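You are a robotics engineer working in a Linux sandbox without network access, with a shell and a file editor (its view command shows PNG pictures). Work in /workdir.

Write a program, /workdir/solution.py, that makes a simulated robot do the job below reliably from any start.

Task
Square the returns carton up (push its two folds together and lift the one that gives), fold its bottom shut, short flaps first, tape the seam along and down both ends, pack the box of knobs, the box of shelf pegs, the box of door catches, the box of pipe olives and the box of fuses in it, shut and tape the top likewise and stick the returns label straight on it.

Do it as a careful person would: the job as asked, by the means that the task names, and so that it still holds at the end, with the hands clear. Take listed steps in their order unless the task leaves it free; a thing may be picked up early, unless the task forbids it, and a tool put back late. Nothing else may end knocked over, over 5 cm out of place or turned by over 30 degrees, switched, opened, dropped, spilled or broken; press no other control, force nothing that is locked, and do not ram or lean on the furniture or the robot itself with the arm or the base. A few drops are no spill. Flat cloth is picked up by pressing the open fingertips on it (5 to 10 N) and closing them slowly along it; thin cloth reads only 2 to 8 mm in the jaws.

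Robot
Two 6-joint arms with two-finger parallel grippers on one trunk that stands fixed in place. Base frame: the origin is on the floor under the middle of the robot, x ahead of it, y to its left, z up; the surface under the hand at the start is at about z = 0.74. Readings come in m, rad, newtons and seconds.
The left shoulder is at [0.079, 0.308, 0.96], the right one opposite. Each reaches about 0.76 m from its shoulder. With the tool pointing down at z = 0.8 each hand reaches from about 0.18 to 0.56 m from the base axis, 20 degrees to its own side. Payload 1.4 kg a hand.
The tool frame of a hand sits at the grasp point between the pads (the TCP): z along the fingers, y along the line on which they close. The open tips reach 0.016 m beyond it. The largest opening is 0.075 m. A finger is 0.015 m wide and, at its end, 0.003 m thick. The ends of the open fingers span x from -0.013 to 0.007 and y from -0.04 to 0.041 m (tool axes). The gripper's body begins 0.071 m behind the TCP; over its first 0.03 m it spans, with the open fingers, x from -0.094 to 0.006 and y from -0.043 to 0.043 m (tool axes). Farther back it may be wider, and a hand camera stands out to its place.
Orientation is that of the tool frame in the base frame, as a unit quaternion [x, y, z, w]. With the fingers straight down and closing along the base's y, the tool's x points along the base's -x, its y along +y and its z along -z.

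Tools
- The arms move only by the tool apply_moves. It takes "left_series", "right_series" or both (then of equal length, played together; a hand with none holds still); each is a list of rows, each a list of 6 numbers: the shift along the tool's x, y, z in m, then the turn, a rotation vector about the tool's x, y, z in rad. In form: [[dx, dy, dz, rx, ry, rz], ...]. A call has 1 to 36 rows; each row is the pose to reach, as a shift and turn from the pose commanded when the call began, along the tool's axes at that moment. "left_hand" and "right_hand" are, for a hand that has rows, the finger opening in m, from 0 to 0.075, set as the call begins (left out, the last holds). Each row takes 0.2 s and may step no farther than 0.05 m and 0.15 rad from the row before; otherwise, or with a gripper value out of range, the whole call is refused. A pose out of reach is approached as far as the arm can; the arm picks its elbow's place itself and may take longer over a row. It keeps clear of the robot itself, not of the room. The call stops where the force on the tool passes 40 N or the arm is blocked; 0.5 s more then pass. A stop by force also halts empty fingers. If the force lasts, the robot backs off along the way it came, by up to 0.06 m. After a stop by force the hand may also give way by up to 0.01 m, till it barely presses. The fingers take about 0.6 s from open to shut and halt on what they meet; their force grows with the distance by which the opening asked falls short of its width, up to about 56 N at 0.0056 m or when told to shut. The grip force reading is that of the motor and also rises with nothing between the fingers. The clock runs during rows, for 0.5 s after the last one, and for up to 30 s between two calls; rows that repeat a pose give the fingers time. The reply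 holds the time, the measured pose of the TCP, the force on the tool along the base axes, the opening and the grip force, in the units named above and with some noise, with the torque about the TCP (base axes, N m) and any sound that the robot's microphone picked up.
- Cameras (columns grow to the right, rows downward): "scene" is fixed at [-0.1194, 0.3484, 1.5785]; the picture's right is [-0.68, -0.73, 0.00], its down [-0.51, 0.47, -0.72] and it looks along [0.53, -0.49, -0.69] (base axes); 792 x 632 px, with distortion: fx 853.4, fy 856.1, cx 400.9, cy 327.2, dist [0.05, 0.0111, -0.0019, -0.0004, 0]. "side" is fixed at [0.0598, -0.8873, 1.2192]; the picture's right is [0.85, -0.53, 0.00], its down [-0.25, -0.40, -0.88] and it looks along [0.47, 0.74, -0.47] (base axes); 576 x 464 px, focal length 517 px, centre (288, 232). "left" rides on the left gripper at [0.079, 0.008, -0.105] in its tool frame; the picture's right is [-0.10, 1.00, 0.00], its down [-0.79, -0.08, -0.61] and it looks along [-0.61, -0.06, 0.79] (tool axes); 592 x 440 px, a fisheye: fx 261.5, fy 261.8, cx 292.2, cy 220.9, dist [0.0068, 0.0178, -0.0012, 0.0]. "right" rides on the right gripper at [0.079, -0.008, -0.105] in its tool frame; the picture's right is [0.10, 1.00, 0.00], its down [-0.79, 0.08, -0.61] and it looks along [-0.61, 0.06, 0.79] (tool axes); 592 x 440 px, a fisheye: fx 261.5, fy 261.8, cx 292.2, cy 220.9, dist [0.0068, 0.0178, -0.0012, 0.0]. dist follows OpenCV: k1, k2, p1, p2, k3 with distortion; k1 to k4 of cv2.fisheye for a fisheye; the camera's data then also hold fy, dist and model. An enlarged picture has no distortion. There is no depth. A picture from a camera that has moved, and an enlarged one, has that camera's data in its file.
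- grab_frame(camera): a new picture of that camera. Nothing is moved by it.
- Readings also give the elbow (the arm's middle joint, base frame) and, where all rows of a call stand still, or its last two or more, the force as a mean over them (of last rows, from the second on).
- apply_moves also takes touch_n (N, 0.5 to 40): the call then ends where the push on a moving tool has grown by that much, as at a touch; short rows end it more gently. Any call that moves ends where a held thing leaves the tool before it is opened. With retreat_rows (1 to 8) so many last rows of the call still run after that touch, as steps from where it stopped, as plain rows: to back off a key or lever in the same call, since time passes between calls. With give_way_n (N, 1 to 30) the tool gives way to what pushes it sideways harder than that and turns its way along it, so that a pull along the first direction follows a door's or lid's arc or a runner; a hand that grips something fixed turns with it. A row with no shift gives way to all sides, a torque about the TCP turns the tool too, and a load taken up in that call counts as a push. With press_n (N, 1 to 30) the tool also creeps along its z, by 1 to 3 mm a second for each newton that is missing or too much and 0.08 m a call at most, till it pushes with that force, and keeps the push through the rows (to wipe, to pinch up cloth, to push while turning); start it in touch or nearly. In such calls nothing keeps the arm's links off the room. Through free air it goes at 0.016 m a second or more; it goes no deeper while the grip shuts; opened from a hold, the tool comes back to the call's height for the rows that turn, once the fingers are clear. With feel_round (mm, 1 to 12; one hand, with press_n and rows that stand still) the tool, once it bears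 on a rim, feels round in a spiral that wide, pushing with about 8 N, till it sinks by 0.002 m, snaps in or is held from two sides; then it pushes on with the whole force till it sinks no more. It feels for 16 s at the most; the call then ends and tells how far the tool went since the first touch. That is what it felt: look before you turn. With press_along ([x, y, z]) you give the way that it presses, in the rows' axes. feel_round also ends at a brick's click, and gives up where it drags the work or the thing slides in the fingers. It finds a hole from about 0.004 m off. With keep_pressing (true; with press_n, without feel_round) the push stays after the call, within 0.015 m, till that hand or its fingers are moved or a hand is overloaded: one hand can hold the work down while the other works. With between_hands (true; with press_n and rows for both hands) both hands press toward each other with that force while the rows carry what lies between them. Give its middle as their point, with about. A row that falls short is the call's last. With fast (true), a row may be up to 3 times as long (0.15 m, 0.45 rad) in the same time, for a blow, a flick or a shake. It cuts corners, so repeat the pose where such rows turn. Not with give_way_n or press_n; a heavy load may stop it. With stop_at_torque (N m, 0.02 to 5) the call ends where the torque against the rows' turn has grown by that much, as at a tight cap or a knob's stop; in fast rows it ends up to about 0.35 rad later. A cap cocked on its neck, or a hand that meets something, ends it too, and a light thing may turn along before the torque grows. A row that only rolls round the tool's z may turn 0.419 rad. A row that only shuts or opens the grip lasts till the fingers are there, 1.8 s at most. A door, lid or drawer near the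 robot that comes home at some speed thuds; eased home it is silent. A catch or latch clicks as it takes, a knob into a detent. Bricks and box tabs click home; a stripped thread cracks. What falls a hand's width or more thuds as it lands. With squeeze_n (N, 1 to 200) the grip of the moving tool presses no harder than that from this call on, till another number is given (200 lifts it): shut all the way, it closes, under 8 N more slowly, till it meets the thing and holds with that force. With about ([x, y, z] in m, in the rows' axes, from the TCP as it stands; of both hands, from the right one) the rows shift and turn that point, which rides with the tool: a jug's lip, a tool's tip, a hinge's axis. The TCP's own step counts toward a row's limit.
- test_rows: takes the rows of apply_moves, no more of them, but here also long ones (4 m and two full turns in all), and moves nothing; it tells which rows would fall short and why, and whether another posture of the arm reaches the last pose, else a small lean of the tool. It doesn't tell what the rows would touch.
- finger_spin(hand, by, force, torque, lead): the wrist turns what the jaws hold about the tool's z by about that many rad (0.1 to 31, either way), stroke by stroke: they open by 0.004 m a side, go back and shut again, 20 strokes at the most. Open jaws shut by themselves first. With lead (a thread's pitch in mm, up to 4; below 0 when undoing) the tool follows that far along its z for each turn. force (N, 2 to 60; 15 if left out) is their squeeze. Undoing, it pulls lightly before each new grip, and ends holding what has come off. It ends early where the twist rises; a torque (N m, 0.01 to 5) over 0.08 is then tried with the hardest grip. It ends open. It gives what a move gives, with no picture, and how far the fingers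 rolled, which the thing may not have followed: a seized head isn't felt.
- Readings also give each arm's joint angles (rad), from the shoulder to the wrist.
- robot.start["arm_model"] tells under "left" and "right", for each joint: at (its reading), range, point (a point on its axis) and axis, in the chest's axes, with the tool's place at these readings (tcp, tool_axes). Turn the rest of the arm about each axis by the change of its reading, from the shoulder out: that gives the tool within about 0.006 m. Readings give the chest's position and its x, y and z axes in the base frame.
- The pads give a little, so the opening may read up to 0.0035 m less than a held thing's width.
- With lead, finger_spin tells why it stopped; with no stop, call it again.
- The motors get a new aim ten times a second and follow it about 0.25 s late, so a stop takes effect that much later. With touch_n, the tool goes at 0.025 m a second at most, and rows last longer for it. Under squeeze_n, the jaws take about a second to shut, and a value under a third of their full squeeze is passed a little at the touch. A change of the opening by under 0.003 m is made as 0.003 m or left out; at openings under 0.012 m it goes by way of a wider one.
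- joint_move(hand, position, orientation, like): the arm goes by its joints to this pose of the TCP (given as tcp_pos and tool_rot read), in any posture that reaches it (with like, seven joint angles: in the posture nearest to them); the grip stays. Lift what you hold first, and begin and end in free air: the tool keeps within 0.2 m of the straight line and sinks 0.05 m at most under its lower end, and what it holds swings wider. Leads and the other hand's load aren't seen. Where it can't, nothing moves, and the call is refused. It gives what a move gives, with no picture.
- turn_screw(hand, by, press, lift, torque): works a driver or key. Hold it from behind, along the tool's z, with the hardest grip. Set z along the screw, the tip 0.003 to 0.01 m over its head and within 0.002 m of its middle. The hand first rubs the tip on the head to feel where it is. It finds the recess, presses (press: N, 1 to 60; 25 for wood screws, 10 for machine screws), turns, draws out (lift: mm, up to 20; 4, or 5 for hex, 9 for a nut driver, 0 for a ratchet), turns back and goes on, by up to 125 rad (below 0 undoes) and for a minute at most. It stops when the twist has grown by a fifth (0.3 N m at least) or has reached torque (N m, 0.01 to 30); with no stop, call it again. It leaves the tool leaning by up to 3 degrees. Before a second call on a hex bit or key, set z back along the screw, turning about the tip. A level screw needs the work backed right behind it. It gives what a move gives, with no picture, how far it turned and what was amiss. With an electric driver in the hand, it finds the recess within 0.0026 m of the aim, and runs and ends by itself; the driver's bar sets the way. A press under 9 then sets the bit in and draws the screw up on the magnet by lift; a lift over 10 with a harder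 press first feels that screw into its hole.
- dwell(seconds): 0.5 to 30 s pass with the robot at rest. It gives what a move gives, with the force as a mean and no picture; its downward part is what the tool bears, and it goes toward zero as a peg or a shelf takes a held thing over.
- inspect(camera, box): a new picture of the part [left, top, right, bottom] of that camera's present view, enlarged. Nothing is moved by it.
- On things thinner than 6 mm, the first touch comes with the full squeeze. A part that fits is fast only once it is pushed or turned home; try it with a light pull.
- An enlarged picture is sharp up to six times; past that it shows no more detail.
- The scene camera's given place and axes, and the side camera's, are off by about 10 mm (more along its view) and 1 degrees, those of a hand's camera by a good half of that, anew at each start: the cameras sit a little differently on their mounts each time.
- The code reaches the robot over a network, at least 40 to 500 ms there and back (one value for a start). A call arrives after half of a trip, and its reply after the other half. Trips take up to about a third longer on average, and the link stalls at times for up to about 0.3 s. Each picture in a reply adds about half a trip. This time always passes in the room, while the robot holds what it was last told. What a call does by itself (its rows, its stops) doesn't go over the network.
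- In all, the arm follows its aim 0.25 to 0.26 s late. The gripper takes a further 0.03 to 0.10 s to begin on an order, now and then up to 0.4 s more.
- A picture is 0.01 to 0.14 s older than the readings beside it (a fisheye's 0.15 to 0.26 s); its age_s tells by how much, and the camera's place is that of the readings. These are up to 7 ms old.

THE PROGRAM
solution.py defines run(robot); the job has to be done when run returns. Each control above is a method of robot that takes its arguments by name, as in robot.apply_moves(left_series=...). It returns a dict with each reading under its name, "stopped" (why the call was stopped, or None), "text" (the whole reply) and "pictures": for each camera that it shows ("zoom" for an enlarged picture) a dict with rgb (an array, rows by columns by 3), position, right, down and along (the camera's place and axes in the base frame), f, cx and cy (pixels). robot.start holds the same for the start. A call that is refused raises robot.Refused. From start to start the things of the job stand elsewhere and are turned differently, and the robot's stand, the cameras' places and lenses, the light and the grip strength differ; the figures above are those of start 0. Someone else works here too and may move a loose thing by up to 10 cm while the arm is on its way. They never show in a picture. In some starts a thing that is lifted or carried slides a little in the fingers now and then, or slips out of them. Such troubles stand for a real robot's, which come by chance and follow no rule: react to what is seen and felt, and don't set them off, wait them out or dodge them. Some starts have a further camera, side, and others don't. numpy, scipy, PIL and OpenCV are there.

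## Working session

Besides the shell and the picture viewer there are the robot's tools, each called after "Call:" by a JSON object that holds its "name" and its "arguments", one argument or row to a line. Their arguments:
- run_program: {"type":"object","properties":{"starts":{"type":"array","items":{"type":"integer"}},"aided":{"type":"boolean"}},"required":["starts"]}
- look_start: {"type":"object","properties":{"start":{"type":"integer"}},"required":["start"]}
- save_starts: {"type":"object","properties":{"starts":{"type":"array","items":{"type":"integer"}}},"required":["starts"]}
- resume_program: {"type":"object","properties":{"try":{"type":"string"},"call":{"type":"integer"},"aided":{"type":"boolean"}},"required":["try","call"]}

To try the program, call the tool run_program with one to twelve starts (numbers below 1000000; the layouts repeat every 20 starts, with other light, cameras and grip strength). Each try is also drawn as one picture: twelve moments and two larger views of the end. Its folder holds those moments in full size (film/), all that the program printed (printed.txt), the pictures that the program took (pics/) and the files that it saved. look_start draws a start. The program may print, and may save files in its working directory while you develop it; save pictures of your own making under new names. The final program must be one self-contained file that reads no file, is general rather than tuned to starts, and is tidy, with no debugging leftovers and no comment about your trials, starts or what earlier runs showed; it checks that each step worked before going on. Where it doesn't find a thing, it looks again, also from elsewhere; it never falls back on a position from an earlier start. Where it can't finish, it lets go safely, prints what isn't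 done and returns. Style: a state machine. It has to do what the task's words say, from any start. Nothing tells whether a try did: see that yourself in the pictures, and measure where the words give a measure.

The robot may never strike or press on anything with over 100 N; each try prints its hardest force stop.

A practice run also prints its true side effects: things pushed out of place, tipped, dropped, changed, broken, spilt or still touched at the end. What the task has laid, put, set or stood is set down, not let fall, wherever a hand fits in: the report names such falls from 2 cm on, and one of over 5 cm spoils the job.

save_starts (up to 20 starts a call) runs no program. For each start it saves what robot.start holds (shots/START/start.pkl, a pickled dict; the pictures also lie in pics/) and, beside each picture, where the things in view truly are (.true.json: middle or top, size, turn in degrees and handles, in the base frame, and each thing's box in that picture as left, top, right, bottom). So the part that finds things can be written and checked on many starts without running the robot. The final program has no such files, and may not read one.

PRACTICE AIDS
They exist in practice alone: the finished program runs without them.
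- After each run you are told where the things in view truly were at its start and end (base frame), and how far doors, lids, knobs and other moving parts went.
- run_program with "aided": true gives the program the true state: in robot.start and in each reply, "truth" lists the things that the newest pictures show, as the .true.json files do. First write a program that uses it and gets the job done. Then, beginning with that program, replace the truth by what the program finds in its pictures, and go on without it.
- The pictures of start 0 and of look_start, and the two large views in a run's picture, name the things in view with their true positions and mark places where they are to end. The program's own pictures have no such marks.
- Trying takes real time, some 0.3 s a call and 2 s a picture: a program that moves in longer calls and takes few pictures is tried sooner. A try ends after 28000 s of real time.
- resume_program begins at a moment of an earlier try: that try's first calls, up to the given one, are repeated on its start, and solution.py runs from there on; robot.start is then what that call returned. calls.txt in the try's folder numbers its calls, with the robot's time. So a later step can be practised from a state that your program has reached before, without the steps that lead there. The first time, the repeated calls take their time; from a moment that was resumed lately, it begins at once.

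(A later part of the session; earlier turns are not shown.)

Call:
{"name": "run_program", "arguments": {
  "starts": [150,155,176,157,178,179,160,141,165,146,169,152],
  "aided": true
}}

```text
start 150: the program ran to its end; ended at 1468 s after 786 calls; force stops 0; side effects: none; picture: runs/063_start150/film.png
truly, at the start (base frame, m): returns carton middle [0.425, -0.195, 0.742], turned -90.0 degrees; box of knobs middle [0.285, 0.142, 0.758], turned -66.0 degrees; returns carton inside top [0.38, -0.195, 0.828], turned -90.0 degrees; box of shelf pegs middle [0.41, 0.079, 0.755], turned -4.0 degrees; box of door catches middle [0.398, 0.206, 0.757], turned 108.0 degrees; box of pipe olives middle [0.445, -0.005, 0.756], turned -5.0 degrees; box of fuses middle [0.608, -0.047, 0.754], turned 23.0 degrees; returns label middle [0.53, 0.105, 0.815], turned -90.0 degrees; returns carton left bottom flap middle [0.335, -0.16, 0.749], turned to 0.0 degrees (shut 90.0, open 0.0); returns carton front bottom flap middle [0.331, -0.195, 0.742], turned to 0.0 degrees (shut 90.0, open 0.0); returns carton left wall middle [0.425, -0.16, 0.749], turned to 2.0 degrees (shut 90.0, open 0.0); returns carton back bottom flap middle [0.331, -0.365, 0.752], turned to 0.0 degrees (shut 90.0, open 0.0); returns carton back wall middle [0.425, -0.365, 0.752], turned to 178.0 degrees (shut 90.0, open 0.0); returns carton right bottom flap middle [0.335, -0.4, 0.745], turned to -0.0 degrees (shut 90.0, open 0.0); returns carton left top flap middle [0.515, -0.16, 0.749], turned to 0.0 degrees (shut 90.0, open 0.0); returns carton front top flap middle [0.519, -0.195, 0.742], turned to 0.0 degrees (shut 90.0, open 0.0)
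truly, at the end (base frame, m): returns carton middle [0.511, -0.071, 0.792], turned -54.0 degrees; box of knobs middle [0.488, -0.094, 0.765], turned 126.0 degrees; returns carton inside top [0.44, -0.122, 0.748], turned -54.0 degrees; box of shelf pegs middle [0.446, -0.122, 0.758], turned -53.0 degrees; box of door catches middle [0.4, -0.158, 0.764], turned -54.0 degrees; box of pipe olives middle [0.481, -0.1, 0.799], turned 125.0 degrees; box of fuses middle [0.409, -0.156, 0.795], turned -54.0 degrees; returns label middle [0.406, -0.153, 0.845], turned -143.0 degrees; returns carton back top flap middle [0.409, -0.153, 0.843], turned to 90.3 degrees (shut 90.0, open 0.0); returns carton front top flap middle [0.476, -0.096, 0.843], turned to 90.2 degrees (shut 90.0, open 0.0); returns carton right top flap middle [0.487, -0.189, 0.835], turned to 95.8 degrees (shut 90.0, open 0.0); returns carton left top flap middle [0.397, -0.06, 0.839], turned to 90.2 degrees (shut 90.0, open 0.0); returns carton back wall middle [0.374, -0.178, 0.792], turned to 92.3 degrees (shut 90.0, open 0.0); returns carton left wall middle [0.371, -0.026, 0.792], turned to 87.7 degrees (shut 90.0, open 0.0); returns carton right wall middle [0.514, -0.223, 0.792], turned to 87.7 degrees (shut 90.0, open 0.0); returns carton back bottom flap middle [0.409, -0.153, 0.742], turned to 90.0 degrees (shut 90.0, open 0.0)
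truly, parts that move: returns carton left bottom flap turns from 90 (shut) to 0 (open) degrees: 0 at the start, -0.2 to 148.8 on the way, 89.7 at the end; returns carton front bottom flap turns from 90 (shut) to 0 (open) degrees: 0 at the start, -4.2 to 90.3 on the way, 90 at the end; returns carton left wall turns from 90 (shut) to 0 (open) degrees: 2 at the start, 2 to 135 on the way, 87.7 at the end; returns carton back bottom flap turns from 90 (shut) to 0 (open) degrees: 0 at the start, -4.9 to 90.3 on the way, 90 at the end; returns carton back wall turns from 90 (shut) to 0 (open) degrees: 178 at the start, 45 to 178 on the way, 92.3 at the end; returns carton right bottom flap turns from 90 (shut) to 0 (open) degrees: -0 at the start, -1.2 to 145.1 on the way, 89.7 at the end; returns carton left top flap turns from 90 (shut) to 0 (open) degrees: 0 at the start, -0.1 to 149.5 on the way, 90.2 at the end; returns carton front top flap turns from 90 (shut) to 0 (open) degrees: 0 at the start, -0.6 to 90.3 on the way, 90.2 at the end
While trying to tape the top: the tape has gaps.
The carton is packed, taped and labelled.

start 155: the program ran to its end; ended at 330 s after 256 calls; force stops 0; side effects: none; picture: runs/063_start155/film.png
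truly, at the start (base frame, m): returns carton middle [0.379, -0.229, 0.742], turned -85.0 degrees; box of knobs middle [0.343, -0.007, 0.758], turned 2.0 degrees; returns carton inside top [0.334, -0.233, 0.828], turned -85.0 degrees; box of shelf pegs middle [0.32, 0.079, 0.755], turned 111.0 degrees; box of door catches middle [0.38, 0.232, 0.757], turned -67.0 degrees; box of pipe olives middle [0.452, 0.06, 0.756], turned 81.0 degrees; box of fuses middle [0.468, -0.03, 0.754], turned 16.0 degrees; returns label middle [0.546, 0.141, 0.815], turned -88.0 degrees; returns carton left wall middle [0.375, -0.194, 0.749], turned to 2.0 degrees (shut 90.0, open 0.0); returns carton left bottom flap middle [0.286, -0.202, 0.749], turned to 0.0 degrees (shut 90.0, open 0.0); returns carton front bottom flap middle [0.285, -0.238, 0.742], turned to 0.0 degrees (shut 90.0, open 0.0); returns carton left top flap middle [0.465, -0.185, 0.749], turned to 0.0 degrees (shut 90.0, open 0.0); returns carton front top flap middle [0.472, -0.22, 0.742], turned to 0.0 degrees (shut 90.0, open 0.0); returns carton back wall middle [0.395, -0.398, 0.752], turned to 178.0 degrees (shut 90.0, open 0.0); returns carton back bottom flap middle [0.301, -0.407, 0.752], turned to 0.0 degrees (shut 90.0, open 0.0); returns carton back top flap middle [0.488, -0.389, 0.752], turned to 0.0 degrees (shut 90.0, open 0.0)
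truly, at the end (base frame, m): returns carton middle [0.35, -0.198, 0.876], turned -54.0 degrees; box of knobs middle [0.3, 0.183, 0.758], turned -1.0 degrees; returns carton inside top [0.42, -0.147, 0.921], turned -54.0 degrees; box of shelf pegs middle [0.32, 0.079, 0.755], turned 111.0 degrees; box of door catches middle [0.38, 0.232, 0.757], turned -67.0 degrees; box of pipe olives middle [0.255, 0.001, 0.756], turned 90.0 degrees; box of fuses middle [0.399, 0.102, 0.754], turned -60.0 degrees; returns label middle [0.546, 0.141, 0.815], turned -88.0 degrees; returns carton front bottom flap middle [0.377, -0.179, 0.956], turned to 48.7 degrees (shut 90.0, open 0.0); returns carton left bottom flap middle [0.374, -0.085, 0.925], turned to 88.0 degrees (shut 90.0, open 0.0); returns carton back bottom flap middle [0.465, -0.117, 0.955], turned to 49.8 degrees (shut 90.0, open 0.0); returns carton left wall middle [0.349, -0.049, 0.876], turned to 89.0 degrees (shut 90.0, open 0.0); returns carton right bottom flap middle [0.468, -0.211, 0.925], turned to 88.0 degrees (shut 90.0, open 0.0); returns carton back wall middle [0.492, -0.098, 0.876], turned to 91.0 degrees (shut 90.0, open 0.0); returns carton right wall middle [0.493, -0.246, 0.876], turned to 89.0 degrees (shut 90.0, open 0.0); returns carton front top flap middle [0.35, -0.198, 0.783], turned to 0.1 degrees (shut 90.0, open 0.0)
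truly, parts that move: returns carton left wall turns from 90 (shut) to 0 (open) degrees: 2 at the start, 2 to 135 on the way, 89 at the end; returns carton left bottom flap turns from 90 (shut) to 0 (open) degrees: 0 at the start, -0.6 to 147.8 on the way, 88 at the end; returns carton front bottom flap turns from 90 (shut) to 0 (open) degrees: 0 at the start, -4.5 to 86.9 on the way, 48.7 at the end; returns carton left top flap turns from 90 (shut) to 0 (open) degrees: 0 at the start, 0 to 0 on the way, 0 at the end; returns carton front top flap turns from 90 (shut) to 0 (open) degrees: 0 at the start, -1.6 to 1.4 on the way, 0.1 at the end; returns carton back wall turns from 90 (shut) to 0 (open) degrees: 178 at the start, 45 to 178 on the way, 91 at the end; returns carton back bottom flap turns from 90 (shut) to 0 (open) degrees: 0 at the start, -3 to 90.3 on the way, 49.8 at the end; returns carton back top flap turns from 90 (shut) to 0 (open) degrees: 0 at the start, 0 to 5.2 on the way, 1.1 at the end
While trying to tape the bottom: stopped in row 7 (right hand): the held thing left the tool.
While trying to tape the bottom: the arms can't shift the gun.
While trying to tape the bottom: the arms can't shift the gun.
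Not done: tape the bottom; turn the carton over; pack the boxes; fold the top's short flaps; fold the top's long flaps; tape the top; put the tape gun back; peel the label off; lay it on the carton; press it on.

start 176: the program ran to its end; ended at 514 s after 400 calls; force stops 0; side effects: none; picture: runs/063_start176/film.png
truly, at the start (base frame, m): box of knobs middle [0.422, 0.018, 0.758], turned -36.0 degrees; returns carton inside top [0.472, -0.206, 0.828], turned -103.0 degrees; box of shelf pegs middle [0.294, 0.18, 0.755], turned 54.0 degrees; box of door catches middle [0.384, 0.164, 0.757], turned 68.0 degrees; box of pipe olives middle [0.327, 0.005, 0.756], turned 114.0 degrees; box of fuses middle [0.588, -0.029, 0.754], turned -154.0 degrees; returns label middle [0.578, 0.118, 0.815], turned -76.0 degrees; returns carton front bottom flap middle [0.424, -0.195, 0.742], turned to 0.0 degrees (shut 90.0, open 0.0); returns carton left bottom flap middle [0.436, -0.161, 0.749], turned to 0.0 degrees (shut 90.0, open 0.0); returns carton back bottom flap middle [0.386, -0.36, 0.752], turned to 0.0 degrees (shut 90.0, open 0.0); returns carton right bottom flap middle [0.381, -0.395, 0.745], turned to -0.0 degrees (shut 90.0, open 0.0); returns carton left wall middle [0.523, -0.182, 0.749], turned to 2.0 degrees (shut 90.0, open 0.0); returns carton back wall middle [0.477, -0.381, 0.752], turned to 178.0 degrees (shut 90.0, open 0.0); returns carton right wall middle [0.469, -0.416, 0.745], turned to 2.0 degrees (shut 90.0, open 0.0); label feeder middle [0.603, 0.124, 0.777], turned -76.0 degrees; returns carton left top flap middle [0.611, -0.202, 0.749], turned to 0.0 degrees (shut 90.0, open 0.0)
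truly, at the end (base frame, m): returns carton middle [0.463, -0.04, 0.922], turned -98.0 degrees; box of knobs middle [0.28, -0.239, 0.758], turned -60.0 degrees; box of shelf pegs middle [0.294, 0.18, 0.755], turned 54.0 degrees; box of door catches middle [0.384, 0.164, 0.757], turned 68.0 degrees; box of pipe olives middle [0.327, 0.005, 0.756], turned 114.0 degrees; box of fuses middle [0.264, 0.082, 0.754], turned -89.0 degrees; returns label middle [0.578, 0.118, 0.815], turned -76.0 degrees; returns carton right top flap middle [0.335, -0.147, 0.866], turned to 1.4 degrees (shut 90.0, open 0.0); returns carton right wall middle [0.42, -0.16, 0.839], turned to 87.7 degrees (shut 90.0, open 0.0); returns carton front top flap middle [0.375, -0.027, 0.95], turned to -0.6 degrees (shut 90.0, open 0.0); returns carton right bottom flap middle [0.468, -0.124, 0.825], turned to 92.7 degrees (shut 90.0, open 0.0); returns carton front bottom flap middle [0.498, -0.045, 0.866], turned to 90.2 degrees (shut 90.0, open 0.0); returns carton left top flap middle [0.37, 0.094, 0.866], turned to -1.3 degrees (shut 90.0, open 0.0); returns carton back bottom flap middle [0.472, -0.048, 0.783], turned to 90.2 degrees (shut 90.0, open 0.0); returns carton back top flap middle [0.323, -0.026, 0.784], turned to -0.4 degrees (shut 90.0, open 0.0); returns carton left wall middle [0.455, 0.081, 0.839], turned to 87.7 degrees (shut 90.0, open 0.0)
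truly, parts that move: returns carton front bottom flap turns from 90 (shut) to 0 (open) degrees: 0 at the start, -4.6 to 90.3 on the way, 90.2 at the end; returns carton left bottom flap turns from 90 (shut) to 0 (open) degrees: 0 at the start, 0 to 140.5 on the way, 89.9 at the end; returns carton back bottom flap turns from 90 (shut) to 0 (open) degrees: 0 at the start, -5.4 to 90.3 on the way, 90.2 at the end; returns carton right bottom flap turns from 90 (shut) to 0 (open) degrees: -0 at the start, -1.3 to 162.9 on the way, 92.7 at the end; returns carton left wall turns from 90 (shut) to 0 (open) degrees: 2 at the start, 2 to 135 on the way, 87.7 at the end; returns carton back wall turns from 90 (shut) to 0 (open) degrees: 178 at the start, 45 to 178 on the way, 92.3 at the end; returns carton right wall turns from 90 (shut) to 0 (open) degrees: 2 at the start, 2 to 135 on the way, 87.7 at the end; returns carton left top flap turns from 90 (shut) to 0 (open) degrees: 0 at the start, -1.3 to 0.3 on the way, -1.3 at the end
While trying to turn the carton over: the carton isn't seen.
While backing off: the carton isn't seen.
While trying to turn the carton over: the arms can't turn the carton over.
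While backing off: the carton isn't seen.
While trying to turn the carton over: the arms can't turn the carton over.
While backing off: the carton isn't seen.
Not done: turn the carton over; pack the boxes; fold the top's short flaps; fold the top's long flaps; tape the top; put the tape gun back; peel the label off; lay it on the carton; press it on.

start 157: the program ran to its end; ended at 395 s after 283 calls; force stops 0; side effects: none; picture: runs/063_start157/film.png
truly, at the start (base frame, m): box of knobs middle [0.358, -0.005, 0.758], turned 20.0 degrees; returns carton inside top [0.405, -0.193, 0.828], turned -112.0 degrees; box of shelf pegs middle [0.379, 0.255, 0.755], turned 99.0 degrees; box of door catches middle [0.392, 0.149, 0.757], turned 47.0 degrees; box of pipe olives middle [0.539, 0.011, 0.756], turned -6.0 degrees; box of fuses middle [0.666, 0.023, 0.754], turned -21.0 degrees; returns label middle [0.53, 0.148, 0.815], turned -66.0 degrees; returns carton front bottom flap middle [0.36, -0.175, 0.742], turned to 0.0 degrees (shut 90.0, open 0.0); returns carton left bottom flap middle [0.377, -0.144, 0.749], turned to 0.0 degrees (shut 90.0, open 0.0); returns carton back bottom flap middle [0.295, -0.332, 0.752], turned to 0.0 degrees (shut 90.0, open 0.0); returns carton left wall middle [0.46, -0.178, 0.749], turned to 2.0 degrees (shut 90.0, open 0.0); returns carton back wall middle [0.382, -0.367, 0.752], turned to 178.0 degrees (shut 90.0, open 0.0); returns carton right bottom flap middle [0.285, -0.366, 0.745], turned to -0.0 degrees (shut 90.0, open 0.0); returns carton right wall middle [0.368, -0.4, 0.745], turned to 2.0 degrees (shut 90.0, open 0.0); label feeder middle [0.553, 0.159, 0.777], turned -66.0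 degrees; returns carton front top flap middle [0.533, -0.246, 0.742], turned to 0.0 degrees (shut 90.0, open 0.0)
truly, at the end (base frame, m): returns carton middle [0.347, -0.186, 0.876], turned -57.0 degrees; box of knobs middle [0.318, 0.026, 0.758], turned 31.0 degrees; returns carton inside top [0.42, -0.139, 0.921], turned -57.0 degrees; box of shelf pegs middle [0.379, 0.255, 0.755], turned 99.0 degrees; box of door catches middle [0.392, 0.149, 0.757], turned 47.0 degrees; box of pipe olives middle [0.539, 0.011, 0.756], turned -6.0 degrees; box of fuses middle [0.29, 0.14, 0.754], turned -102.0 degrees; returns label middle [0.53, 0.148, 0.815], turned -66.0 degrees; returns carton front bottom flap middle [0.375, -0.168, 0.954], turned to 51.1 degrees (shut 90.0, open 0.0); returns carton right bottom flap middle [0.466, -0.207, 0.919], turned to 96.0 degrees (shut 90.0, open 0.0); returns carton back bottom flap middle [0.468, -0.115, 0.954], turned to 50.8 degrees (shut 90.0, open 0.0); returns carton left bottom flap middle [0.377, -0.077, 0.923], turned to 89.8 degrees (shut 90.0, open 0.0); returns carton right wall middle [0.488, -0.244, 0.876], turned to 87.8 degrees (shut 90.0, open 0.0); returns carton left wall middle [0.355, -0.04, 0.876], turned to 87.8 degrees (shut 90.0, open 0.0); returns carton back wall middle [0.496, -0.097, 0.876], turned to 92.2 degrees (shut 90.0, open 0.0); returns carton front top flap middle [0.347, -0.186, 0.783], turned to 0.0 degrees (shut 90.0, open 0.0)
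truly, parts that move: returns carton front bottom flap turns from 90 (shut) to 0 (open) degrees: 0 at the start, -5.4 to 90.3 on the way, 51.1 at the end; returns carton left bottom flap turns from 90 (shut) to 0 (open) degrees: 0 at the start, -0.5 to 148.3 on the way, 89.8 at the end; returns carton back bottom flap turns from 90 (shut) to 0 (open) degrees: 0 at the start, -4.5 to 90.4 on the way, 50.8 at the end; returns carton left wall turns from 90 (shut) to 0 (open) degrees: 2 at the start, 2 to 135 on the way, 87.8 at the end; returns carton back wall turns from 90 (shut) to 0 (open) degrees: 178 at the start, 45 to 178 on the way, 92.2 at the end; returns carton right bottom flap turns from 90 (shut) to 0 (open) degrees: -0 at the start, -1.3 to 164.7 on the way, 96 at the end; returns carton right wall turns from 90 (shut) to 0 (open) degrees: 2 at the start, 2 to 135 on the way, 87.8 at the end; returns carton front top flap turns from 90 (shut) to 0 (open) degrees: 0 at the start, 0 to 1.4 on the way, 0 at the end
While trying to tape the bottom: the arms can't tape the carton where it stands.
While trying to tape the bottom: the arms can't tape the carton where it stands.
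While trying to tape the bottom: the arms can't tape the carton where it stands.
Not done: tape the bottom; turn the carton over; pack the boxes; fold the top's short flaps; fold the top's long flaps; tape the top; put the tape gun back; peel the label off; lay it on the carton; press it on.

start 178: the program ran to its end; ended at 1422 s after 863 calls; force stops 0; side effects: none; picture: runs/063_start178/film.png
truly, at the start (base frame, m): returns carton middle [0.525, -0.195, 0.742], turned -90.0 degrees; box of knobs middle [0.425, 0.224, 0.758], turned 18.0 degrees; returns carton inside top [0.48, -0.195, 0.828], turned -90.0 degrees; box of shelf pegs middle [0.53, 0.147, 0.755], turned -121.0 degrees; box of door catches middle [0.398, 0.058, 0.757], turned -54.0 degrees; box of pipe olives middle [0.5, -0.017, 0.756], turned 0.0 degrees; box of fuses middle [0.66, -0.037, 0.754], turned 147.0 degrees; returns label middle [0.63, 0.105, 0.815], turned -90.0 degrees; returns carton left bottom flap middle [0.435, -0.16, 0.749], turned to 0.0 degrees (shut 90.0, open 0.0); returns carton front bottom flap middle [0.431, -0.195, 0.742], turned to 0.0 degrees (shut 90.0, open 0.0); returns carton left wall middle [0.525, -0.16, 0.749], turned to 2.0 degrees (shut 90.0, open 0.0); returns carton back bottom flap middle [0.431, -0.365, 0.752], turned to 0.0 degrees (shut 90.0, open 0.0); returns carton right bottom flap middle [0.435, -0.4, 0.745], turned to -0.0 degrees (shut 90.0, open 0.0); returns carton back wall middle [0.525, -0.365, 0.752], turned to 178.0 degrees (shut 90.0, open 0.0); returns carton left top flap middle [0.615, -0.16, 0.749], turned to 0.0 degrees (shut 90.0, open 0.0); returns carton front top flap middle [0.619,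 -0.195, 0.742], turned to 0.0 degrees (shut 90.0, open 0.0)
truly, at the end (base frame, m): returns carton middle [0.525, -0.108, 0.792], turned -52.0 degrees; box of knobs middle [0.504, -0.127, 0.765], turned -52.0 degrees; returns carton inside top [0.457, -0.162, 0.748], turned -52.0 degrees; box of shelf pegs middle [0.459, -0.163, 0.76], turned 129.0 degrees; box of door catches middle [0.413, -0.193, 0.764], turned 126.0 degrees; box of pipe olives middle [0.492, -0.134, 0.799], turned -52.0 degrees; box of fuses middle [0.422, -0.194, 0.795], turned -52.0 degrees; returns label middle [0.492, -0.136, 0.845], turned -142.0 degrees; returns carton back top flap middle [0.424, -0.19, 0.843], turned to 90.4 degrees (shut 90.0, open 0.0); returns carton front top flap middle [0.492, -0.135, 0.843], turned to 90.4 degrees (shut 90.0, open 0.0); returns carton left top flap middle [0.409, -0.101, 0.836], turned to 94.2 degrees (shut 90.0, open 0.0); returns carton right top flap middle [0.506, -0.224, 0.837], turned to 92.7 degrees (shut 90.0, open 0.0); returns carton back wall middle [0.39, -0.217, 0.792], turned to 90.3 degrees (shut 90.0, open 0.0); returns carton left wall middle [0.382, -0.067, 0.792], turned to 89.7 degrees (shut 90.0, open 0.0); returns carton right wall middle [0.533, -0.258, 0.792], turned to 89.7 degrees (shut 90.0, open 0.0); returns carton back bottom flap middle [0.424, -0.19, 0.742], turned to 90.0 degrees (shut 90.0, open 0.0)
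truly, parts that move: returns carton left bottom flap turns from 90 (shut) to 0 (open) degrees: 0 at the start, 0 to 147.5 on the way, 89.7 at the end; returns carton front bottom flap turns from 90 (shut) to 0 (open) degrees: 0 at the start, -5.3 to 90.3 on the way, 90 at the end; returns carton left wall turns from 90 (shut) to 0 (open) degrees: 2 at the start, 2 to 135 on the way, 89.7 at the end; returns carton back bottom flap turns from 90 (shut) to 0 (open) degrees: 0 at the start, -5.2 to 90.3 on the way, 90 at the end; returns carton right bottom flap turns from 90 (shut) to 0 (open) degrees: -0 at the start, -1.6 to 149.8 on the way, 89.7 at the end; returns carton back wall turns from 90 (shut) to 0 (open) degrees: 178 at the start, 45 to 178 on the way, 90.3 at the end; returns carton left top flap turns from 90 (shut) to 0 (open) degrees: 0 at the start, -0.3 to 157.5 on the way, 94.2 at the end; returns carton front top flap turns from 90 (shut) to 0 (open) degrees: 0 at the start, -1.6 to 90.5 on the way, 90.4 at the end
While trying to pack the boxes: the shelf pegs has met something in the carton.
The carton is packed, taped and labelled.

start 179: the program ran to its end; ended at 1244 s after 948 calls; force stops 0; side effects: none; picture: runs/063_start179/film.png
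truly, at the start (base frame, m): returns carton middle [0.519, -0.197, 0.742], turned -108.0 degrees; box of knobs middle [0.544, -0.003, 0.758], turned -155.0 degrees; returns carton inside top [0.477, -0.183, 0.828], turned -108.0 degrees; box of shelf pegs middle [0.347, 0.222, 0.755], turned -9.0 degrees; box of door catches middle [0.342, -0.003, 0.757], turned 87.0 degrees; box of pipe olives middle [0.671, -0.034, 0.756], turned -147.0 degrees; box of fuses middle [0.458, 0.146, 0.754], turned 73.0 degrees; returns label middle [0.61, 0.13, 0.815], turned -66.0 degrees; returns carton back bottom flap middle [0.379, -0.331, 0.752], turned to 0.0 degrees (shut 90.0, open 0.0); returns carton front bottom flap middle [0.43, -0.169, 0.742], turned to 0.0 degrees (shut 90.0, open 0.0); returns carton right bottom flap middle [0.372, -0.365, 0.745], turned to -0.0 degrees (shut 90.0, open 0.0); returns carton left bottom flap middle [0.444, -0.136, 0.749], turned to 0.0 degrees (shut 90.0, open 0.0); returns carton back wall middle [0.468, -0.359, 0.752], turned to 178.0 degrees (shut 90.0, open 0.0); returns carton right wall middle [0.458, -0.393, 0.745], turned to 2.0 degrees (shut 90.0, open 0.0); returns carton left wall middle [0.53, -0.163, 0.749], turned to 2.0 degrees (shut 90.0, open 0.0); returns carton back top flap middle [0.558, -0.387, 0.752], turned to 0.0 degrees (shut 90.0, open 0.0)
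truly, at the end (base frame, m): returns carton middle [0.521, -0.101, 0.792], turned -57.0 degrees; returns label middle [0.61, 0.13, 0.815], turned -66.0 degrees; returns carton right top flap middle [0.491, -0.216, 0.839], turned to 90.3 degrees (shut 90.0, open 0.0); returns carton back top flap middle [0.413, -0.175, 0.843], turned to 90.3 degrees (shut 90.0, open 0.0); returns carton right wall middle [0.514, -0.252, 0.792], turned to 88.7 degrees (shut 90.0, open 0.0); returns carton back wall middle [0.377, -0.198, 0.792], turned to 91.3 degrees (shut 90.0, open 0.0); returns carton front top flap middle [0.485, -0.125, 0.843], turned to 90.3 degrees (shut 90.0, open 0.0); returns carton back bottom flap middle [0.413, -0.175, 0.742], turned to 90.0 degrees (shut 90.0, open 0.0); returns carton left top flap middle [0.407, -0.083, 0.839], turned to 90.0 degrees (shut 90.0, open 0.0); returns carton left wall middle [0.383, -0.047, 0.792], turned to 88.7 degrees (shut 90.0, open 0.0); red tape gun middle [0.572, -0.594, 0.769], turned 24.0 degrees; carton leaflet middle [0.831, -0.187, 0.873], turned -88.0 degrees
truly, parts that move: returns carton back bottom flap turns from 90 (shut) to 0 (open) degrees: 0 at the start, -5.3 to 90.3 on the way, 90 at the end; returns carton front bottom flap turns from 90 (shut) to 0 (open) degrees: 0 at the start, -3.7 to 90.3 on the way, 90 at the end; returns carton right bottom flap turns from 90 (shut) to 0 (open) degrees: -0 at the start, -0.4 to 145.3 on the way, 89.7 at the end; returns carton left bottom flap turns from 90 (shut) to 0 (open) degrees: 0 at the start, -0.6 to 150.1 on the way, 89.7 at the end; returns carton back wall turns from 90 (shut) to 0 (open) degrees: 178 at the start, 45 to 178 on the way,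 91.3 at the end; returns carton right wall turns from 90 (shut) to 0 (open) degrees: 2 at the start, 2 to 135 on the way, 88.7 at the end; returns carton left wall turns from 90 (shut) to 0 (open) degrees: 2 at the start, 2 to 135 on the way, 88.7 at the end; returns carton back top flap turns from 90 (shut) to 0 (open) degrees: 0 at the start, -0.6 to 90.3 on the way, 90.3 at the end
While trying to fold the bottom's long flaps: stopped in row 4 (left hand): the arm was blocked (hand on something outside).
While trying to fold the top's short flaps: stopped in row 3 (left hand): the arm was blocked (hand on something outside).
While trying to fold the top's long flaps: stopped in row 4 (left hand): the arm was blocked (hand on something outside).
While trying to tape the top: an arm finds no free way.
While trying to tape the top: stopped in row 2 (left hand): the arm was blocked (hand on something outside).
While trying to tape the top: the roller doesn't stay on the carton's end.
Not done: tape the top; put the tape gun back; peel the label off; lay it on the carton; press it on.

start 160: the program ran to its end; ended at 1193 s after 926 calls; force stops 0; side effects: none; picture: runs/063_start160/film.png
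truly, at the start (base frame, m): returns carton middle [0.429, -0.235, 0.742], turned -83.0 degrees; box of knobs middle [0.407, -0.046, 0.758], turned 76.0 degrees; returns carton inside top [0.385, -0.24, 0.828], turned -83.0 degrees; box of shelf pegs middle [0.35, 0.102, 0.755], turned 19.0 degrees; box of door catches middle [0.514, 0.089, 0.757], turned -113.0 degrees; box of pipe olives middle [0.516, -0.035, 0.756], turned -37.0 degrees; box of fuses middle [0.399, 0.252, 0.754], turned -30.0 degrees; returns label middle [0.654, 0.06, 0.815], turned -97.0 degrees; returns carton left bottom flap middle [0.335, -0.211, 0.749], turned to 0.0 degrees (shut 90.0, open 0.0); returns carton front bottom flap middle [0.336, -0.246, 0.742], turned to 0.0 degrees (shut 90.0, open 0.0); returns carton left wall middle [0.425, -0.2, 0.749], turned to 2.0 degrees (shut 90.0, open 0.0); returns carton back bottom flap middle [0.357, -0.415, 0.752], turned to 0.0 degrees (shut 90.0, open 0.0); returns carton left top flap middle [0.514, -0.189, 0.749], turned to 0.0 degrees (shut 90.0, open 0.0); returns carton back wall middle [0.45, -0.403, 0.752], turned to 178.0 degrees (shut 90.0, open 0.0); returns carton front top flap middle [0.522, -0.223, 0.742], turned to 0.0 degrees (shut 90.0, open 0.0); returns carton right bottom flap middle [0.365, -0.449, 0.745], turned to -0.0 degrees (shut 90.0, open 0.0)
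truly, at the end (base frame, m): returns carton middle [0.522, -0.095, 0.792], turned -54.0 degrees; returns carton inside top [0.452, -0.146, 0.748], turned -54.0 degrees; box of door catches middle [0.41, -0.18, 0.764], turned 126.0 degrees; box of pipe olives middle [0.488, -0.12, 0.799], turned -52.0 degrees; returns label middle [0.486, -0.117, 0.845], turned -143.0 degrees; returns carton back top flap middle [0.418, -0.173, 0.843], turned to 90.2 degrees (shut 90.0, open 0.0); returns carton right top flap middle [0.498, -0.211, 0.839], turned to 90.0 degrees (shut 90.0, open 0.0); returns carton front top flap middle [0.487, -0.12, 0.843], turned to 90.3 degrees (shut 90.0, open 0.0); returns carton back wall middle [0.383, -0.199, 0.792], turned to 90.8 degrees (shut 90.0, open 0.0); returns carton left top flap middle [0.407, -0.083, 0.839], turned to 90.0 degrees (shut 90.0, open 0.0); returns carton left wall middle [0.381, -0.048, 0.792], turned to 89.2 degrees (shut 90.0, open 0.0); returns carton right wall middle [0.524, -0.245, 0.792], turned to 89.2 degrees (shut 90.0, open 0.0); returns carton back bottom flap middle [0.418, -0.173, 0.742], turned to 90.0 degrees (shut 90.0, open 0.0); returns carton right bottom flap middle [0.498, -0.211, 0.745], turned to 89.7 degrees (shut 90.0, open 0.0); label feeder middle [0.68, 0.057, 0.777], turned -97.0 degrees; carton leaflet middle [0.784, -0.297, 0.873], turned -76.0 degrees
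truly, parts that move: returns carton left bottom flap turns from 90 (shut) to 0 (open) degrees: 0 at the start, -0.2 to 141 on the way, 89.7 at the end; returns carton front bottom flap turns from 90 (shut) to 0 (open) degrees: 0 at the start, -5.4 to 90.3 on the way, 90 at the end; returns carton left wall turns from 90 (shut) to 0 (open) degrees: 2 at the start, 2 to 135 on the way, 89.2 at the end; returns carton back bottom flap turns from 90 (shut) to 0 (open) degrees: 0 at the start, -5.6 to 90.3 on the way, 90 at the end; returns carton left top flap turns from 90 (shut) to 0 (open) degrees: 0 at the start, -0.3 to 147.2 on the way, 90 at the end; returns carton back wall turns from 90 (shut) to 0 (open) degrees: 178 at the start, 45 to 178 on the way, 90.8 at the end; returns carton front top flap turns from 90 (shut) to 0 (open) degrees: 0 at the start, -0.1 to 90.3 on the way, 90.3 at the end; returns carton right bottom flap turns from 90 (shut) to 0 (open) degrees: -0 at the start, -0.2 to 161.6 on the way, 89.7 at the end
While trying to tape the bottom: left hand out of reach, approached as far as the arm can.
While trying to pack the boxes: the shelf pegs has met something in the carton.
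The carton is packed, taped and labelled.

start 141: the program ran to its end; ended at 1284 s after 871 calls; force stops 1, the hardest at 40 N; side effects: rt gun on the floor; rt pegs on the floor; rt catches on the floor; rt fuses on the floor; picture: runs/063_start141/film.png
truly, at the start (base frame, m): returns carton middle [0.477, -0.344, 0.742], turned -82.0 degrees; box of knobs middle [0.54, -0.133, 0.758], turned 134.0 degrees; returns carton inside top [0.433, -0.35, 0.828], turned -82.0 degrees; box of shelf pegs middle [0.439, 0.0, 0.755], turned -163.0 degrees; box of door catches middle [0.485, 0.133, 0.757], turned -170.0 degrees; box of pipe olives middle [0.576, -0.022, 0.756], turned -120.0 degrees; box of fuses middle [0.682, -0.095, 0.754], turned -15.0 degrees; returns label middle [0.672, 0.044, 0.815], turned -76.0 degrees; returns carton left bottom flap middle [0.383, -0.321, 0.749], turned to 0.0 degrees (shut 90.0, open 0.0); returns carton front bottom flap middle [0.384, -0.357, 0.742], turned to 0.0 degrees (shut 90.0, open 0.0); returns carton left wall middle [0.472, -0.309, 0.749], turned to 2.0 degrees (shut 90.0, open 0.0); returns carton back bottom flap middle [0.407, -0.525, 0.752], turned to 0.0 degrees (shut 90.0, open 0.0); returns carton right bottom flap middle [0.415, -0.559, 0.745], turned to -0.0 degrees (shut 90.0, open 0.0); returns carton back wall middle [0.5, -0.512, 0.752], turned to 178.0 degrees (shut 90.0, open 0.0); returns carton left top flap middle [0.561, -0.297, 0.749], turned to 0.0 degrees (shut 90.0, open 0.0); returns carton front top flap middle [0.57, -0.331, 0.742], turned to 0.0 degrees (shut 90.0, open 0.0)
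truly, at the end (base frame, m): returns carton middle [0.372, -0.071, 0.054], turned -159.0 degrees; box of knobs middle [0.417, -0.157, 0.035], turned 28.0 degrees; returns carton inside top [0.404, -0.152, 0.098], turned -159.0 degrees; box of shelf pegs middle [0.349, -0.221, 0.023], turned -177.0 degrees; box of door catches middle [0.488, -0.187, 0.037], turned 23.0 degrees; box of pipe olives middle [0.363, -0.129, 0.023], turned -152.0 degrees; box of fuses middle [0.422, -0.214, 0.018], turned 22.0 degrees; returns label middle [0.672, 0.044, 0.815], turned -76.0 degrees
truly, parts that move: returns carton left bottom flap turns from 90 (shut) to 0 (open) degrees: 0 at the start, -0.2 to 149.6 on the way, 89.7 at the end; returns carton front bottom flap turns from 90 (shut) to 0 (open) degrees: 0 at the start, -3.8 to 90.3 on the way, 90 at the end; returns carton left wall turns from 90 (shut) to 0 (open) degrees: 2 at the start, 2 to 135 on the way, 88 at the end; returns carton back bottom flap turns from 90 (shut) to 0 (open) degrees: 0 at the start, -2.6 to 90.3 on the way, 90 at the end; returns carton right bottom flap turns from 90 (shut) to 0 (open) degrees: -0 at the start, -0 to 157.9 on the way, 89.7 at the end; returns carton back wall turns from 90 (shut) to 0 (open) degrees: 178 at the start, 45 to 178 on the way, 92 at the end; returns carton left top flap turns from 90 (shut) to 0 (open) degrees: 0 at the start, 0 to 156.2 on the way, 92.6 at the end; returns carton front top flap turns from 90 (shut) to 0 (open) degrees: 0 at the start, -1.3 to 90.4 on the way, 90.4 at the end
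While trying to square the carton up: stopped in row 20 (left hand): the force on the tool passed its limit at 40 N (the readings are from after the stop).
While trying to turn the carton over: the carton isn't upright.
While trying to put the tape gun back: stopped in row 6 (right hand): the held thing left the tool.
While backing off: the tape gun can't be found.
While backing off: the carton isn't seen.
While trying to put the tape gun back: the tape gun can't be found.
While backing off: the carton isn't seen.
While trying to put the tape gun back: the tape gun can't be found.
While backing off: the carton isn't seen.
Not done: put the tape gun back; peel the label off; lay it on the carton; press it on.

start 165: the program ran to its end; ended at 1084 s after 792 calls; force stops 0; side effects: none; picture: runs/063_start165/film.png
truly, at the start (base frame, m): returns carton middle [0.425, -0.195, 0.742], turned -90.0 degrees; box of knobs middle [0.269, 0.078, 0.758], turned -95.0 degrees; returns carton inside top [0.38, -0.195, 0.828], turned -90.0 degrees; box of shelf pegs middle [0.381, 0.075, 0.755], turned -163.0 degrees; box of door catches middle [0.388, 0.18, 0.757], turned 10.0 degrees; box of pipe olives middle [0.635, -0.014, 0.756], turned 130.0 degrees; box of fuses middle [0.55, -0.007, 0.754], turned 2.0 degrees; returns label middle [0.53, 0.105, 0.815], turned -90.0 degrees; returns carton left bottom flap middle [0.335, -0.16, 0.749], turned to 0.0 degrees (shut 90.0, open 0.0); returns carton front bottom flap middle [0.331, -0.195, 0.742], turned to 0.0 degrees (shut 90.0, open 0.0); returns carton left wall middle [0.425, -0.16, 0.749], turned to 2.0 degrees (shut 90.0, open 0.0); returns carton back bottom flap middle [0.331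, -0.365, 0.752], turned to 0.0 degrees (shut 90.0, open 0.0); returns carton left top flap middle [0.515, -0.16, 0.749], turned to 0.0 degrees (shut 90.0, open 0.0); returns carton back wall middle [0.425, -0.365, 0.752], turned to 178.0 degrees (shut 90.0, open 0.0); returns carton right bottom flap middle [0.335, -0.4, 0.745], turned to -0.0 degrees (shut 90.0, open 0.0); returns carton front top flap middle [0.519, -0.195, 0.742], turned to 0.0 degrees (shut 90.0, open 0.0)
truly, at the end (base frame, m): returns carton middle [0.518, -0.092, 0.792], turned -54.0 degrees; box of knobs middle [0.495, -0.114, 0.765], turned 125.0 degrees; returns carton inside top [0.448, -0.143, 0.748], turned -54.0 degrees; box of shelf pegs middle [0.451, -0.144, 0.76], turned 130.0 degrees; box of door catches middle [0.406, -0.178, 0.764], turned -53.0 degrees; box of fuses middle [0.411, -0.173, 0.795], turned -53.0 degrees; returns label middle [0.409, -0.169, 0.845], turned -144.0 degrees; returns carton back top flap middle [0.414, -0.171, 0.843], turned to 90.3 degrees (shut 90.0, open 0.0); returns carton front top flap middle [0.483, -0.117, 0.843], turned to 90.3 degrees (shut 90.0, open 0.0); returns carton left top flap middle [0.403, -0.08, 0.839], turned to 90.4 degrees (shut 90.0, open 0.0); returns carton right top flap middle [0.494, -0.208, 0.837], turned to 92.6 degrees (shut 90.0, open 0.0); returns carton left wall middle [0.377, -0.045, 0.792], turned to 88.8 degrees (shut 90.0, open 0.0); returns carton back wall middle [0.379, -0.196, 0.792], turned to 91.2 degrees (shut 90.0, open 0.0); returns carton right wall middle [0.52, -0.243, 0.792], turned to 88.8 degrees (shut 90.0, open 0.0); returns carton back bottom flap middle [0.414, -0.171, 0.742], turned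 to 90.0 degrees (shut 90.0, open 0.0); returns carton left bottom flap middle [0.403, -0.08, 0.745], turned to 89.7 degrees (shut 90.0, open 0.0)
truly, parts that move: returns carton left bottom flap turns from 90 (shut) to 0 (open) degrees: 0 at the start, -0.3 to 141.1 on the way, 89.7 at the end; returns carton front bottom flap turns from 90 (shut) to 0 (open) degrees: 0 at the start, -4.3 to 90.3 on the way, 90 at the end; returns carton left wall turns from 90 (shut) to 0 (open) degrees: 2 at the start, 2 to 135 on the way, 88.8 at the end; returns carton back bottom flap turns from 90 (shut) to 0 (open) degrees: 0 at the start, -6.7 to 90.3 on the way, 90 at the end; returns carton left top flap turns from 90 (shut) to 0 (open) degrees: 0 at the start, 0 to 143.5 on the way, 90.4 at the end; returns carton back wall turns from 90 (shut) to 0 (open) degrees: 178 at the start, 45 to 178 on the way, 91.2 at the end; returns carton right bottom flap turns from 90 (shut) to 0 (open) degrees: -0 at the start, -1.1 to 153.2 on the way, 89.7 at the end; returns carton front top flap turns from 90 (shut) to 0 (open) degrees: 0 at the start, 0 to 90.3 on the way, 90.3 at the end
While trying to fold the bottom's long flaps: stopped in row 2 (left hand): the arm was blocked (hand on something outside).
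While trying to fold the top's short flaps: stopped in row 2 (left hand): the arm was blocked (hand on something outside).
The carton is packed, taped and labelled.

start 146: the program ran to its end; ended at 1282 s after 837 calls; force stops 0; side effects: none; picture: runs/063_start146/film.png
truly, at the start (base frame, m): returns carton middle [0.461, -0.215, 0.742], turned -65.0 degrees; box of knobs middle [0.468, 0.015, 0.758], turned 83.0 degrees; returns carton inside top [0.421, -0.234, 0.828], turned -65.0 degrees; box of shelf pegs middle [0.454, 0.145, 0.755], turned 133.0 degrees; box of door catches middle [0.374, 0.012, 0.757], turned -123.0 degrees; box of pipe olives middle [0.744, -0.113, 0.756], turned 114.0 degrees; box of fuses middle [0.617, -0.077, 0.754], turned -147.0 degrees; returns label middle [0.597, 0.097, 0.815], turned -79.0 degrees; returns carton left bottom flap middle [0.365, -0.221, 0.749], turned to 0.0 degrees (shut 90.0, open 0.0); returns carton front bottom flap middle [0.376, -0.255, 0.742], turned to 0.0 degrees (shut 90.0, open 0.0); returns carton left wall middle [0.446, -0.183, 0.749], turned to 2.0 degrees (shut 90.0, open 0.0); returns carton left top flap middle [0.527, -0.144, 0.749], turned to 0.0 degrees (shut 90.0, open 0.0); returns carton front top flap middle [0.546, -0.174, 0.742], turned to 0.0 degrees (shut 90.0, open 0.0); returns carton back bottom flap middle [0.449, -0.408, 0.752], turned to 0.0 degrees (shut 90.0, open 0.0); returns carton back wall middle [0.534, -0.368, 0.752], turned to 178.0 degrees (shut 90.0, open 0.0); returns carton right bottom flap middle [0.468, -0.438, 0.745], turned to -0.0 degrees (shut 90.0, open 0.0)
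truly, at the end (base frame, m): returns carton middle [0.534, -0.098, 0.792], turned -59.0 degrees; box of knobs middle [0.51, -0.114, 0.765], turned -59.0 degrees; returns carton inside top [0.46, -0.143, 0.748], turned -59.0 degrees; box of shelf pegs middle [0.461, -0.143, 0.758], turned -56.0 degrees; box of door catches middle [0.414, -0.172, 0.764], turned 122.0 degrees; box of pipe olives middle [0.5, -0.122, 0.799], turned -57.0 degrees; box of fuses middle [0.421, -0.17, 0.795], turned -58.0 degrees; returns label middle [0.597, 0.097, 0.815], turned -79.0 degrees; returns carton right top flap middle [0.501, -0.211, 0.839], turned to 90.0 degrees (shut 90.0, open 0.0); returns carton back top flap middle [0.424, -0.168, 0.843], turned to 90.3 degrees (shut 90.0, open 0.0); returns carton right wall middle [0.524, -0.248, 0.792], turned to 89.1 degrees (shut 90.0, open 0.0); returns carton back wall middle [0.387, -0.19, 0.792], turned to 90.9 degrees (shut 90.0, open 0.0); returns carton front top flap middle [0.497, -0.12, 0.843], turned to 90.3 degrees (shut 90.0, open 0.0); returns carton right bottom flap middle [0.501, -0.211, 0.745], turned to 89.7 degrees (shut 90.0, open 0.0); returns carton back bottom flap middle [0.424, -0.168, 0.742], turned to 90.0 degrees (shut 90.0, open 0.0); returns carton left top flap middle [0.42, -0.076, 0.839], turned to 90.0 degrees (shut 90.0, open 0.0)
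truly, parts that move: returns carton left bottom flap turns from 90 (shut) to 0 (open) degrees: 0 at the start, -0.3 to 143 on the way, 89.7 at the end; returns carton front bottom flap turns from 90 (shut) to 0 (open) degrees: 0 at the start, -1.8 to 90.4 on the way, 90 at the end; returns carton left wall turns from 90 (shut) to 0 (open) degrees: 2 at the start, 2 to 135 on the way, 89.1 at the end; returns carton left top flap turns from 90 (shut) to 0 (open) degrees: 0 at the start, -0.5 to 146.5 on the way, 90 at the end; returns carton front top flap turns from 90 (shut) to 0 (open) degrees: 0 at the start, -0.9 to 90.3 on the way, 90.3 at the end; returns carton back bottom flap turns from 90 (shut) to 0 (open) degrees: 0 at the start, -1.5 to 90.4 on the way, 90 at the end; returns carton back wall turns from 90 (shut) to 0 (open) degrees: 178 at the start, 45 to 178 on the way, 90.9 at the end; returns carton right bottom flap turns from 90 (shut) to 0 (open) degrees: -0 at the start, -0.5 to 162 on the way, 89.7 at the end
While trying to tape the top: left hand out of reach, approached as far as the arm can.
While trying to tape the top: right hand out of reach, approached as far as the arm can.
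While trying to tape the top: right hand out of reach, approached as far as the arm can.
Not done: tape the top; put the tape gun back; peel the label off; lay it on the carton; press it on.

start 169: the program ran to its end; ended at 630 s after 454 calls; force stops 0; side effects: none; picture: runs/063_start169/film.png
truly, at the start (base frame, m): returns carton middle [0.443, -0.173, 0.742], turned -94.0 degrees; box of knobs middle [0.452, 0.019, 0.758], turned 102.0 degrees; returns carton inside top [0.398, -0.17, 0.828], turned -94.0 degrees; box of shelf pegs middle [0.37, 0.151, 0.755], turned 1.0 degrees; box of door catches middle [0.395, 0.24, 0.757], turned 126.0 degrees; box of pipe olives middle [0.707, -0.035, 0.756], turned 94.0 degrees; box of fuses middle [0.623, 0.043, 0.754], turned -170.0 degrees; returns label middle [0.567, 0.215, 0.815], turned -95.0 degrees; returns carton left bottom flap middle [0.356, -0.132, 0.749], turned to 0.0 degrees (shut 90.0, open 0.0); returns carton front bottom flap middle [0.349, -0.166, 0.742], turned to 0.0 degrees (shut 90.0, open 0.0); returns carton left wall middle [0.445, -0.138, 0.749], turned to 2.0 degrees (shut 90.0, open 0.0); returns carton back bottom flap middle [0.337, -0.336, 0.752], turned to 0.0 degrees (shut 90.0, open 0.0); returns carton right bottom flap middle [0.338, -0.371, 0.745], turned to -0.0 degrees (shut 90.0, open 0.0); returns carton back wall middle [0.431, -0.343, 0.752], turned to 178.0 degrees (shut 90.0, open 0.0); returns carton left top flap middle [0.535, -0.145, 0.749], turned to 0.0 degrees (shut 90.0, open 0.0); returns carton front top flap middle [0.536, -0.18, 0.742], turned to 0.0 degrees (shut 90.0, open 0.0)
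truly, at the end (base frame, m): returns carton middle [0.357, -0.209, 0.876], turned -51.0 degrees; box of knobs middle [0.348, 0.042, 0.758], turned -150.0 degrees; returns carton inside top [0.424, -0.155, 0.921], turned -51.0 degrees; box of shelf pegs middle [0.37, 0.151, 0.755], turned 1.0 degrees; box of door catches middle [0.395, 0.24, 0.757], turned 126.0 degrees; box of pipe olives middle [0.472, 0.099, 0.756], turned 3.0 degrees; box of fuses middle [0.328, -0.596, 0.754], turned 90.0 degrees; returns label middle [0.567, 0.215, 0.815], turned -95.0 degrees; returns carton front bottom flap middle [0.39, -0.182, 0.927], turned to 90.2 degrees (shut 90.0, open 0.0); returns carton right bottom flap middle [0.477, -0.218, 0.922], turned to 91.8 degrees (shut 90.0, open 0.0); returns carton left bottom flap middle [0.375, -0.097, 0.923], turned to 90.4 degrees (shut 90.0, open 0.0); returns carton right wall middle [0.503, -0.252, 0.876], turned to 87.7 degrees (shut 90.0, open 0.0); returns carton back bottom flap middle [0.462, -0.133, 0.927], turned to 90.3 degrees (shut 90.0, open 0.0); returns carton left wall middle [0.35, -0.063, 0.876], turned to 87.7 degrees (shut 90.0, open 0.0); returns carton front top flap middle [0.357, -0.209, 0.783], turned to 1.0 degrees (shut 90.0, open 0.0); returns carton back wall middle [0.496, -0.105, 0.876], turned to 92.3 degrees (shut 90.0, open 0.0)
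truly, parts that move: returns carton left bottom flap turns from 90 (shut) to 0 (open) degrees: 0 at the start, -0.1 to 149.8 on the way, 90.4 at the end; returns carton front bottom flap turns from 90 (shut) to 0 (open) degrees: 0 at the start, -4.2 to 90.3 on the way, 90.2 at the end; returns carton left wall turns from 90 (shut) to 0 (open) degrees: 2 at the start, 2 to 135 on the way, 87.7 at the end; returns carton back bottom flap turns from 90 (shut) to 0 (open) degrees: 0 at the start, -6.9 to 90.3 on the way, 90.3 at the end; returns carton right bottom flap turns from 90 (shut) to 0 (open) degrees: -0 at the start, -1 to 154.5 on the way, 91.8 at the end; returns carton back wall turns from 90 (shut) to 0 (open) degrees: 178 at the start, 45 to 178 on the way, 92.3 at the end; returns carton left top flap turns from 90 (shut) to 0 (open) degrees: 0 at the start, -0.1 to 0 on the way, -0.1 at the end; returns carton front top flap turns from 90 (shut) to 0 (open) degrees: 0 at the start, -0.2 to 1.4 on the way, 1 at the end
While trying to tape the bottom: stopped in row 19 (right hand): the held thing left the tool.
While trying to tape the bottom: the right hand doesn't get down round the tape gun.
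While trying to tape the bottom: the tape gun isn't where it was thought to be.
Not done: tape the bottom; turn the carton over; pack the boxes; fold the top's short flaps; fold the top's long flaps; tape the top; put the tape gun back; peel the label off; lay it on the carton; press it on.

start 152: the program ran to its end; ended at 471 s after 312 calls; force stops 0; side effects: rt gun on the floor; rt carton is still touched; picture: runs/063_start152/film.png
truly, at the start (base frame, m): returns carton middle [0.483, -0.29, 0.742], turned -94.0 degrees; box of knobs middle [0.518, -0.107, 0.758], turned 167.0 degrees; returns carton inside top [0.438, -0.287, 0.828], turned -94.0 degrees; box of shelf pegs middle [0.391, 0.078, 0.755], turned 121.0 degrees; box of door catches middle [0.533, -0.006, 0.757], turned -25.0 degrees; box of pipe olives middle [0.422, -0.017, 0.756], turned -57.0 degrees; box of fuses middle [0.711, -0.164, 0.754], turned -100.0 degrees; returns label middle [0.658, 0.033, 0.815], turned -68.0 degrees; returns carton front bottom flap middle [0.389, -0.284, 0.742], turned to 0.0 degrees (shut 90.0, open 0.0); returns carton left bottom flap middle [0.395, -0.249, 0.749], turned to 0.0 degrees (shut 90.0, open 0.0); returns carton back bottom flap middle [0.378, -0.453, 0.752], turned to 0.0 degrees (shut 90.0, open 0.0); returns carton left wall middle [0.485, -0.255, 0.749], turned to 2.0 degrees (shut 90.0, open 0.0); returns carton right bottom flap middle [0.379, -0.489, 0.745], turned to -0.0 degrees (shut 90.0, open 0.0); returns carton back wall middle [0.472, -0.459, 0.752], turned to 178.0 degrees (shut 90.0, open 0.0); returns carton right wall middle [0.469, -0.495, 0.745], turned to 2.0 degrees (shut 90.0, open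 0.0); returns carton left top flap middle [0.575, -0.261, 0.749], turned to 0.0 degrees (shut 90.0, open 0.0)
truly, at the end (base frame, m): returns carton middle [0.181, -0.058, 0.816], turned -90.0 degrees; box of knobs middle [0.475, 0.127, 0.758], turned -149.0 degrees; returns carton inside top [0.24, -0.058, 0.893], turned -90.0 degrees; box of shelf pegs middle [0.387, 0.102, 0.755], turned 113.0 degrees; box of door catches middle [0.595, 0.165, 0.757], turned -28.0 degrees; box of pipe olives middle [0.533, 0.066, 0.756], turned -59.0 degrees; box of fuses middle [0.707, -0.355, 0.754], turned -33.0 degrees; returns label middle [0.658, 0.033, 0.815], turned -68.0 degrees; returns carton right bottom flap middle [0.241, -0.139, 0.894], turned to 92.7 degrees (shut 90.0, open 0.0); returns carton back bottom flap middle [0.274, -0.063, 0.946], turned to 51.3 degrees (shut 90.0, open 0.0); returns carton front bottom flap middle [0.178, -0.058, 0.901], turned to 50.6 degrees (shut 90.0, open 0.0); returns carton right wall middle [0.259, -0.182, 0.853], turned to 88.3 degrees (shut 90.0, open 0.0); returns carton back wall middle [0.338, -0.063, 0.891], turned to 91.7 degrees (shut 90.0, open 0.0); returns carton left bottom flap middle [0.238, 0.018, 0.896], turned to 88.6 degrees (shut 90.0, open 0.0); returns carton left wall middle [0.26, 0.062, 0.853], turned to 88.3 degrees (shut 90.0, open 0.0); returns carton right top flap middle [0.298, -0.182, 0.772], turned to -0.4 degrees (shut 90.0, open 0.0)
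truly, parts that move: returns carton front bottom flap turns from 90 (shut) to 0 (open) degrees: 0 at the start, -6 to 89.2 on the way, 50.6 at the end; returns carton left bottom flap turns from 90 (shut) to 0 (open) degrees: 0 at the start, -0.1 to 141 on the way, 88.6 at the end; returns carton back bottom flap turns from 90 (shut) to 0 (open) degrees: 0 at the start, -6 to 90.3 on the way, 51.3 at the end; returns carton left wall turns from 90 (shut) to 0 (open) degrees: 2 at the start, 2 to 135 on the way, 88.3 at the end; returns carton right bottom flap turns from 90 (shut) to 0 (open) degrees: -0 at the start, -1 to 157.3 on the way, 92.7 at the end; returns carton back wall turns from 90 (shut) to 0 (open) degrees: 178 at the start, 45 to 178 on the way, 91.7 at the end; returns carton right wall turns from 90 (shut) to 0 (open) degrees: 2 at the start, 2 to 135 on the way, 88.3 at the end; returns carton left top flap turns from 90 (shut) to 0 (open) degrees: 0 at the start, 0 to 0 on the way, -0 at the end
While trying to tape the bottom: stopped in row 6 (right hand): the held thing left the tool.
While backing off: the tape gun can't be found.
While backing off: the carton isn't seen.
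While trying to tape the bottom: the carton isn't seen.
While backing off: the carton isn't seen.
While trying to tape the bottom: the carton isn't seen.
Not done: tape the bottom; turn the carton over; pack the boxes; fold the top's short flaps; fold the top's long flaps; tape the top; put the tape gun back; peel the label off; lay it on the carton; press it on.
```

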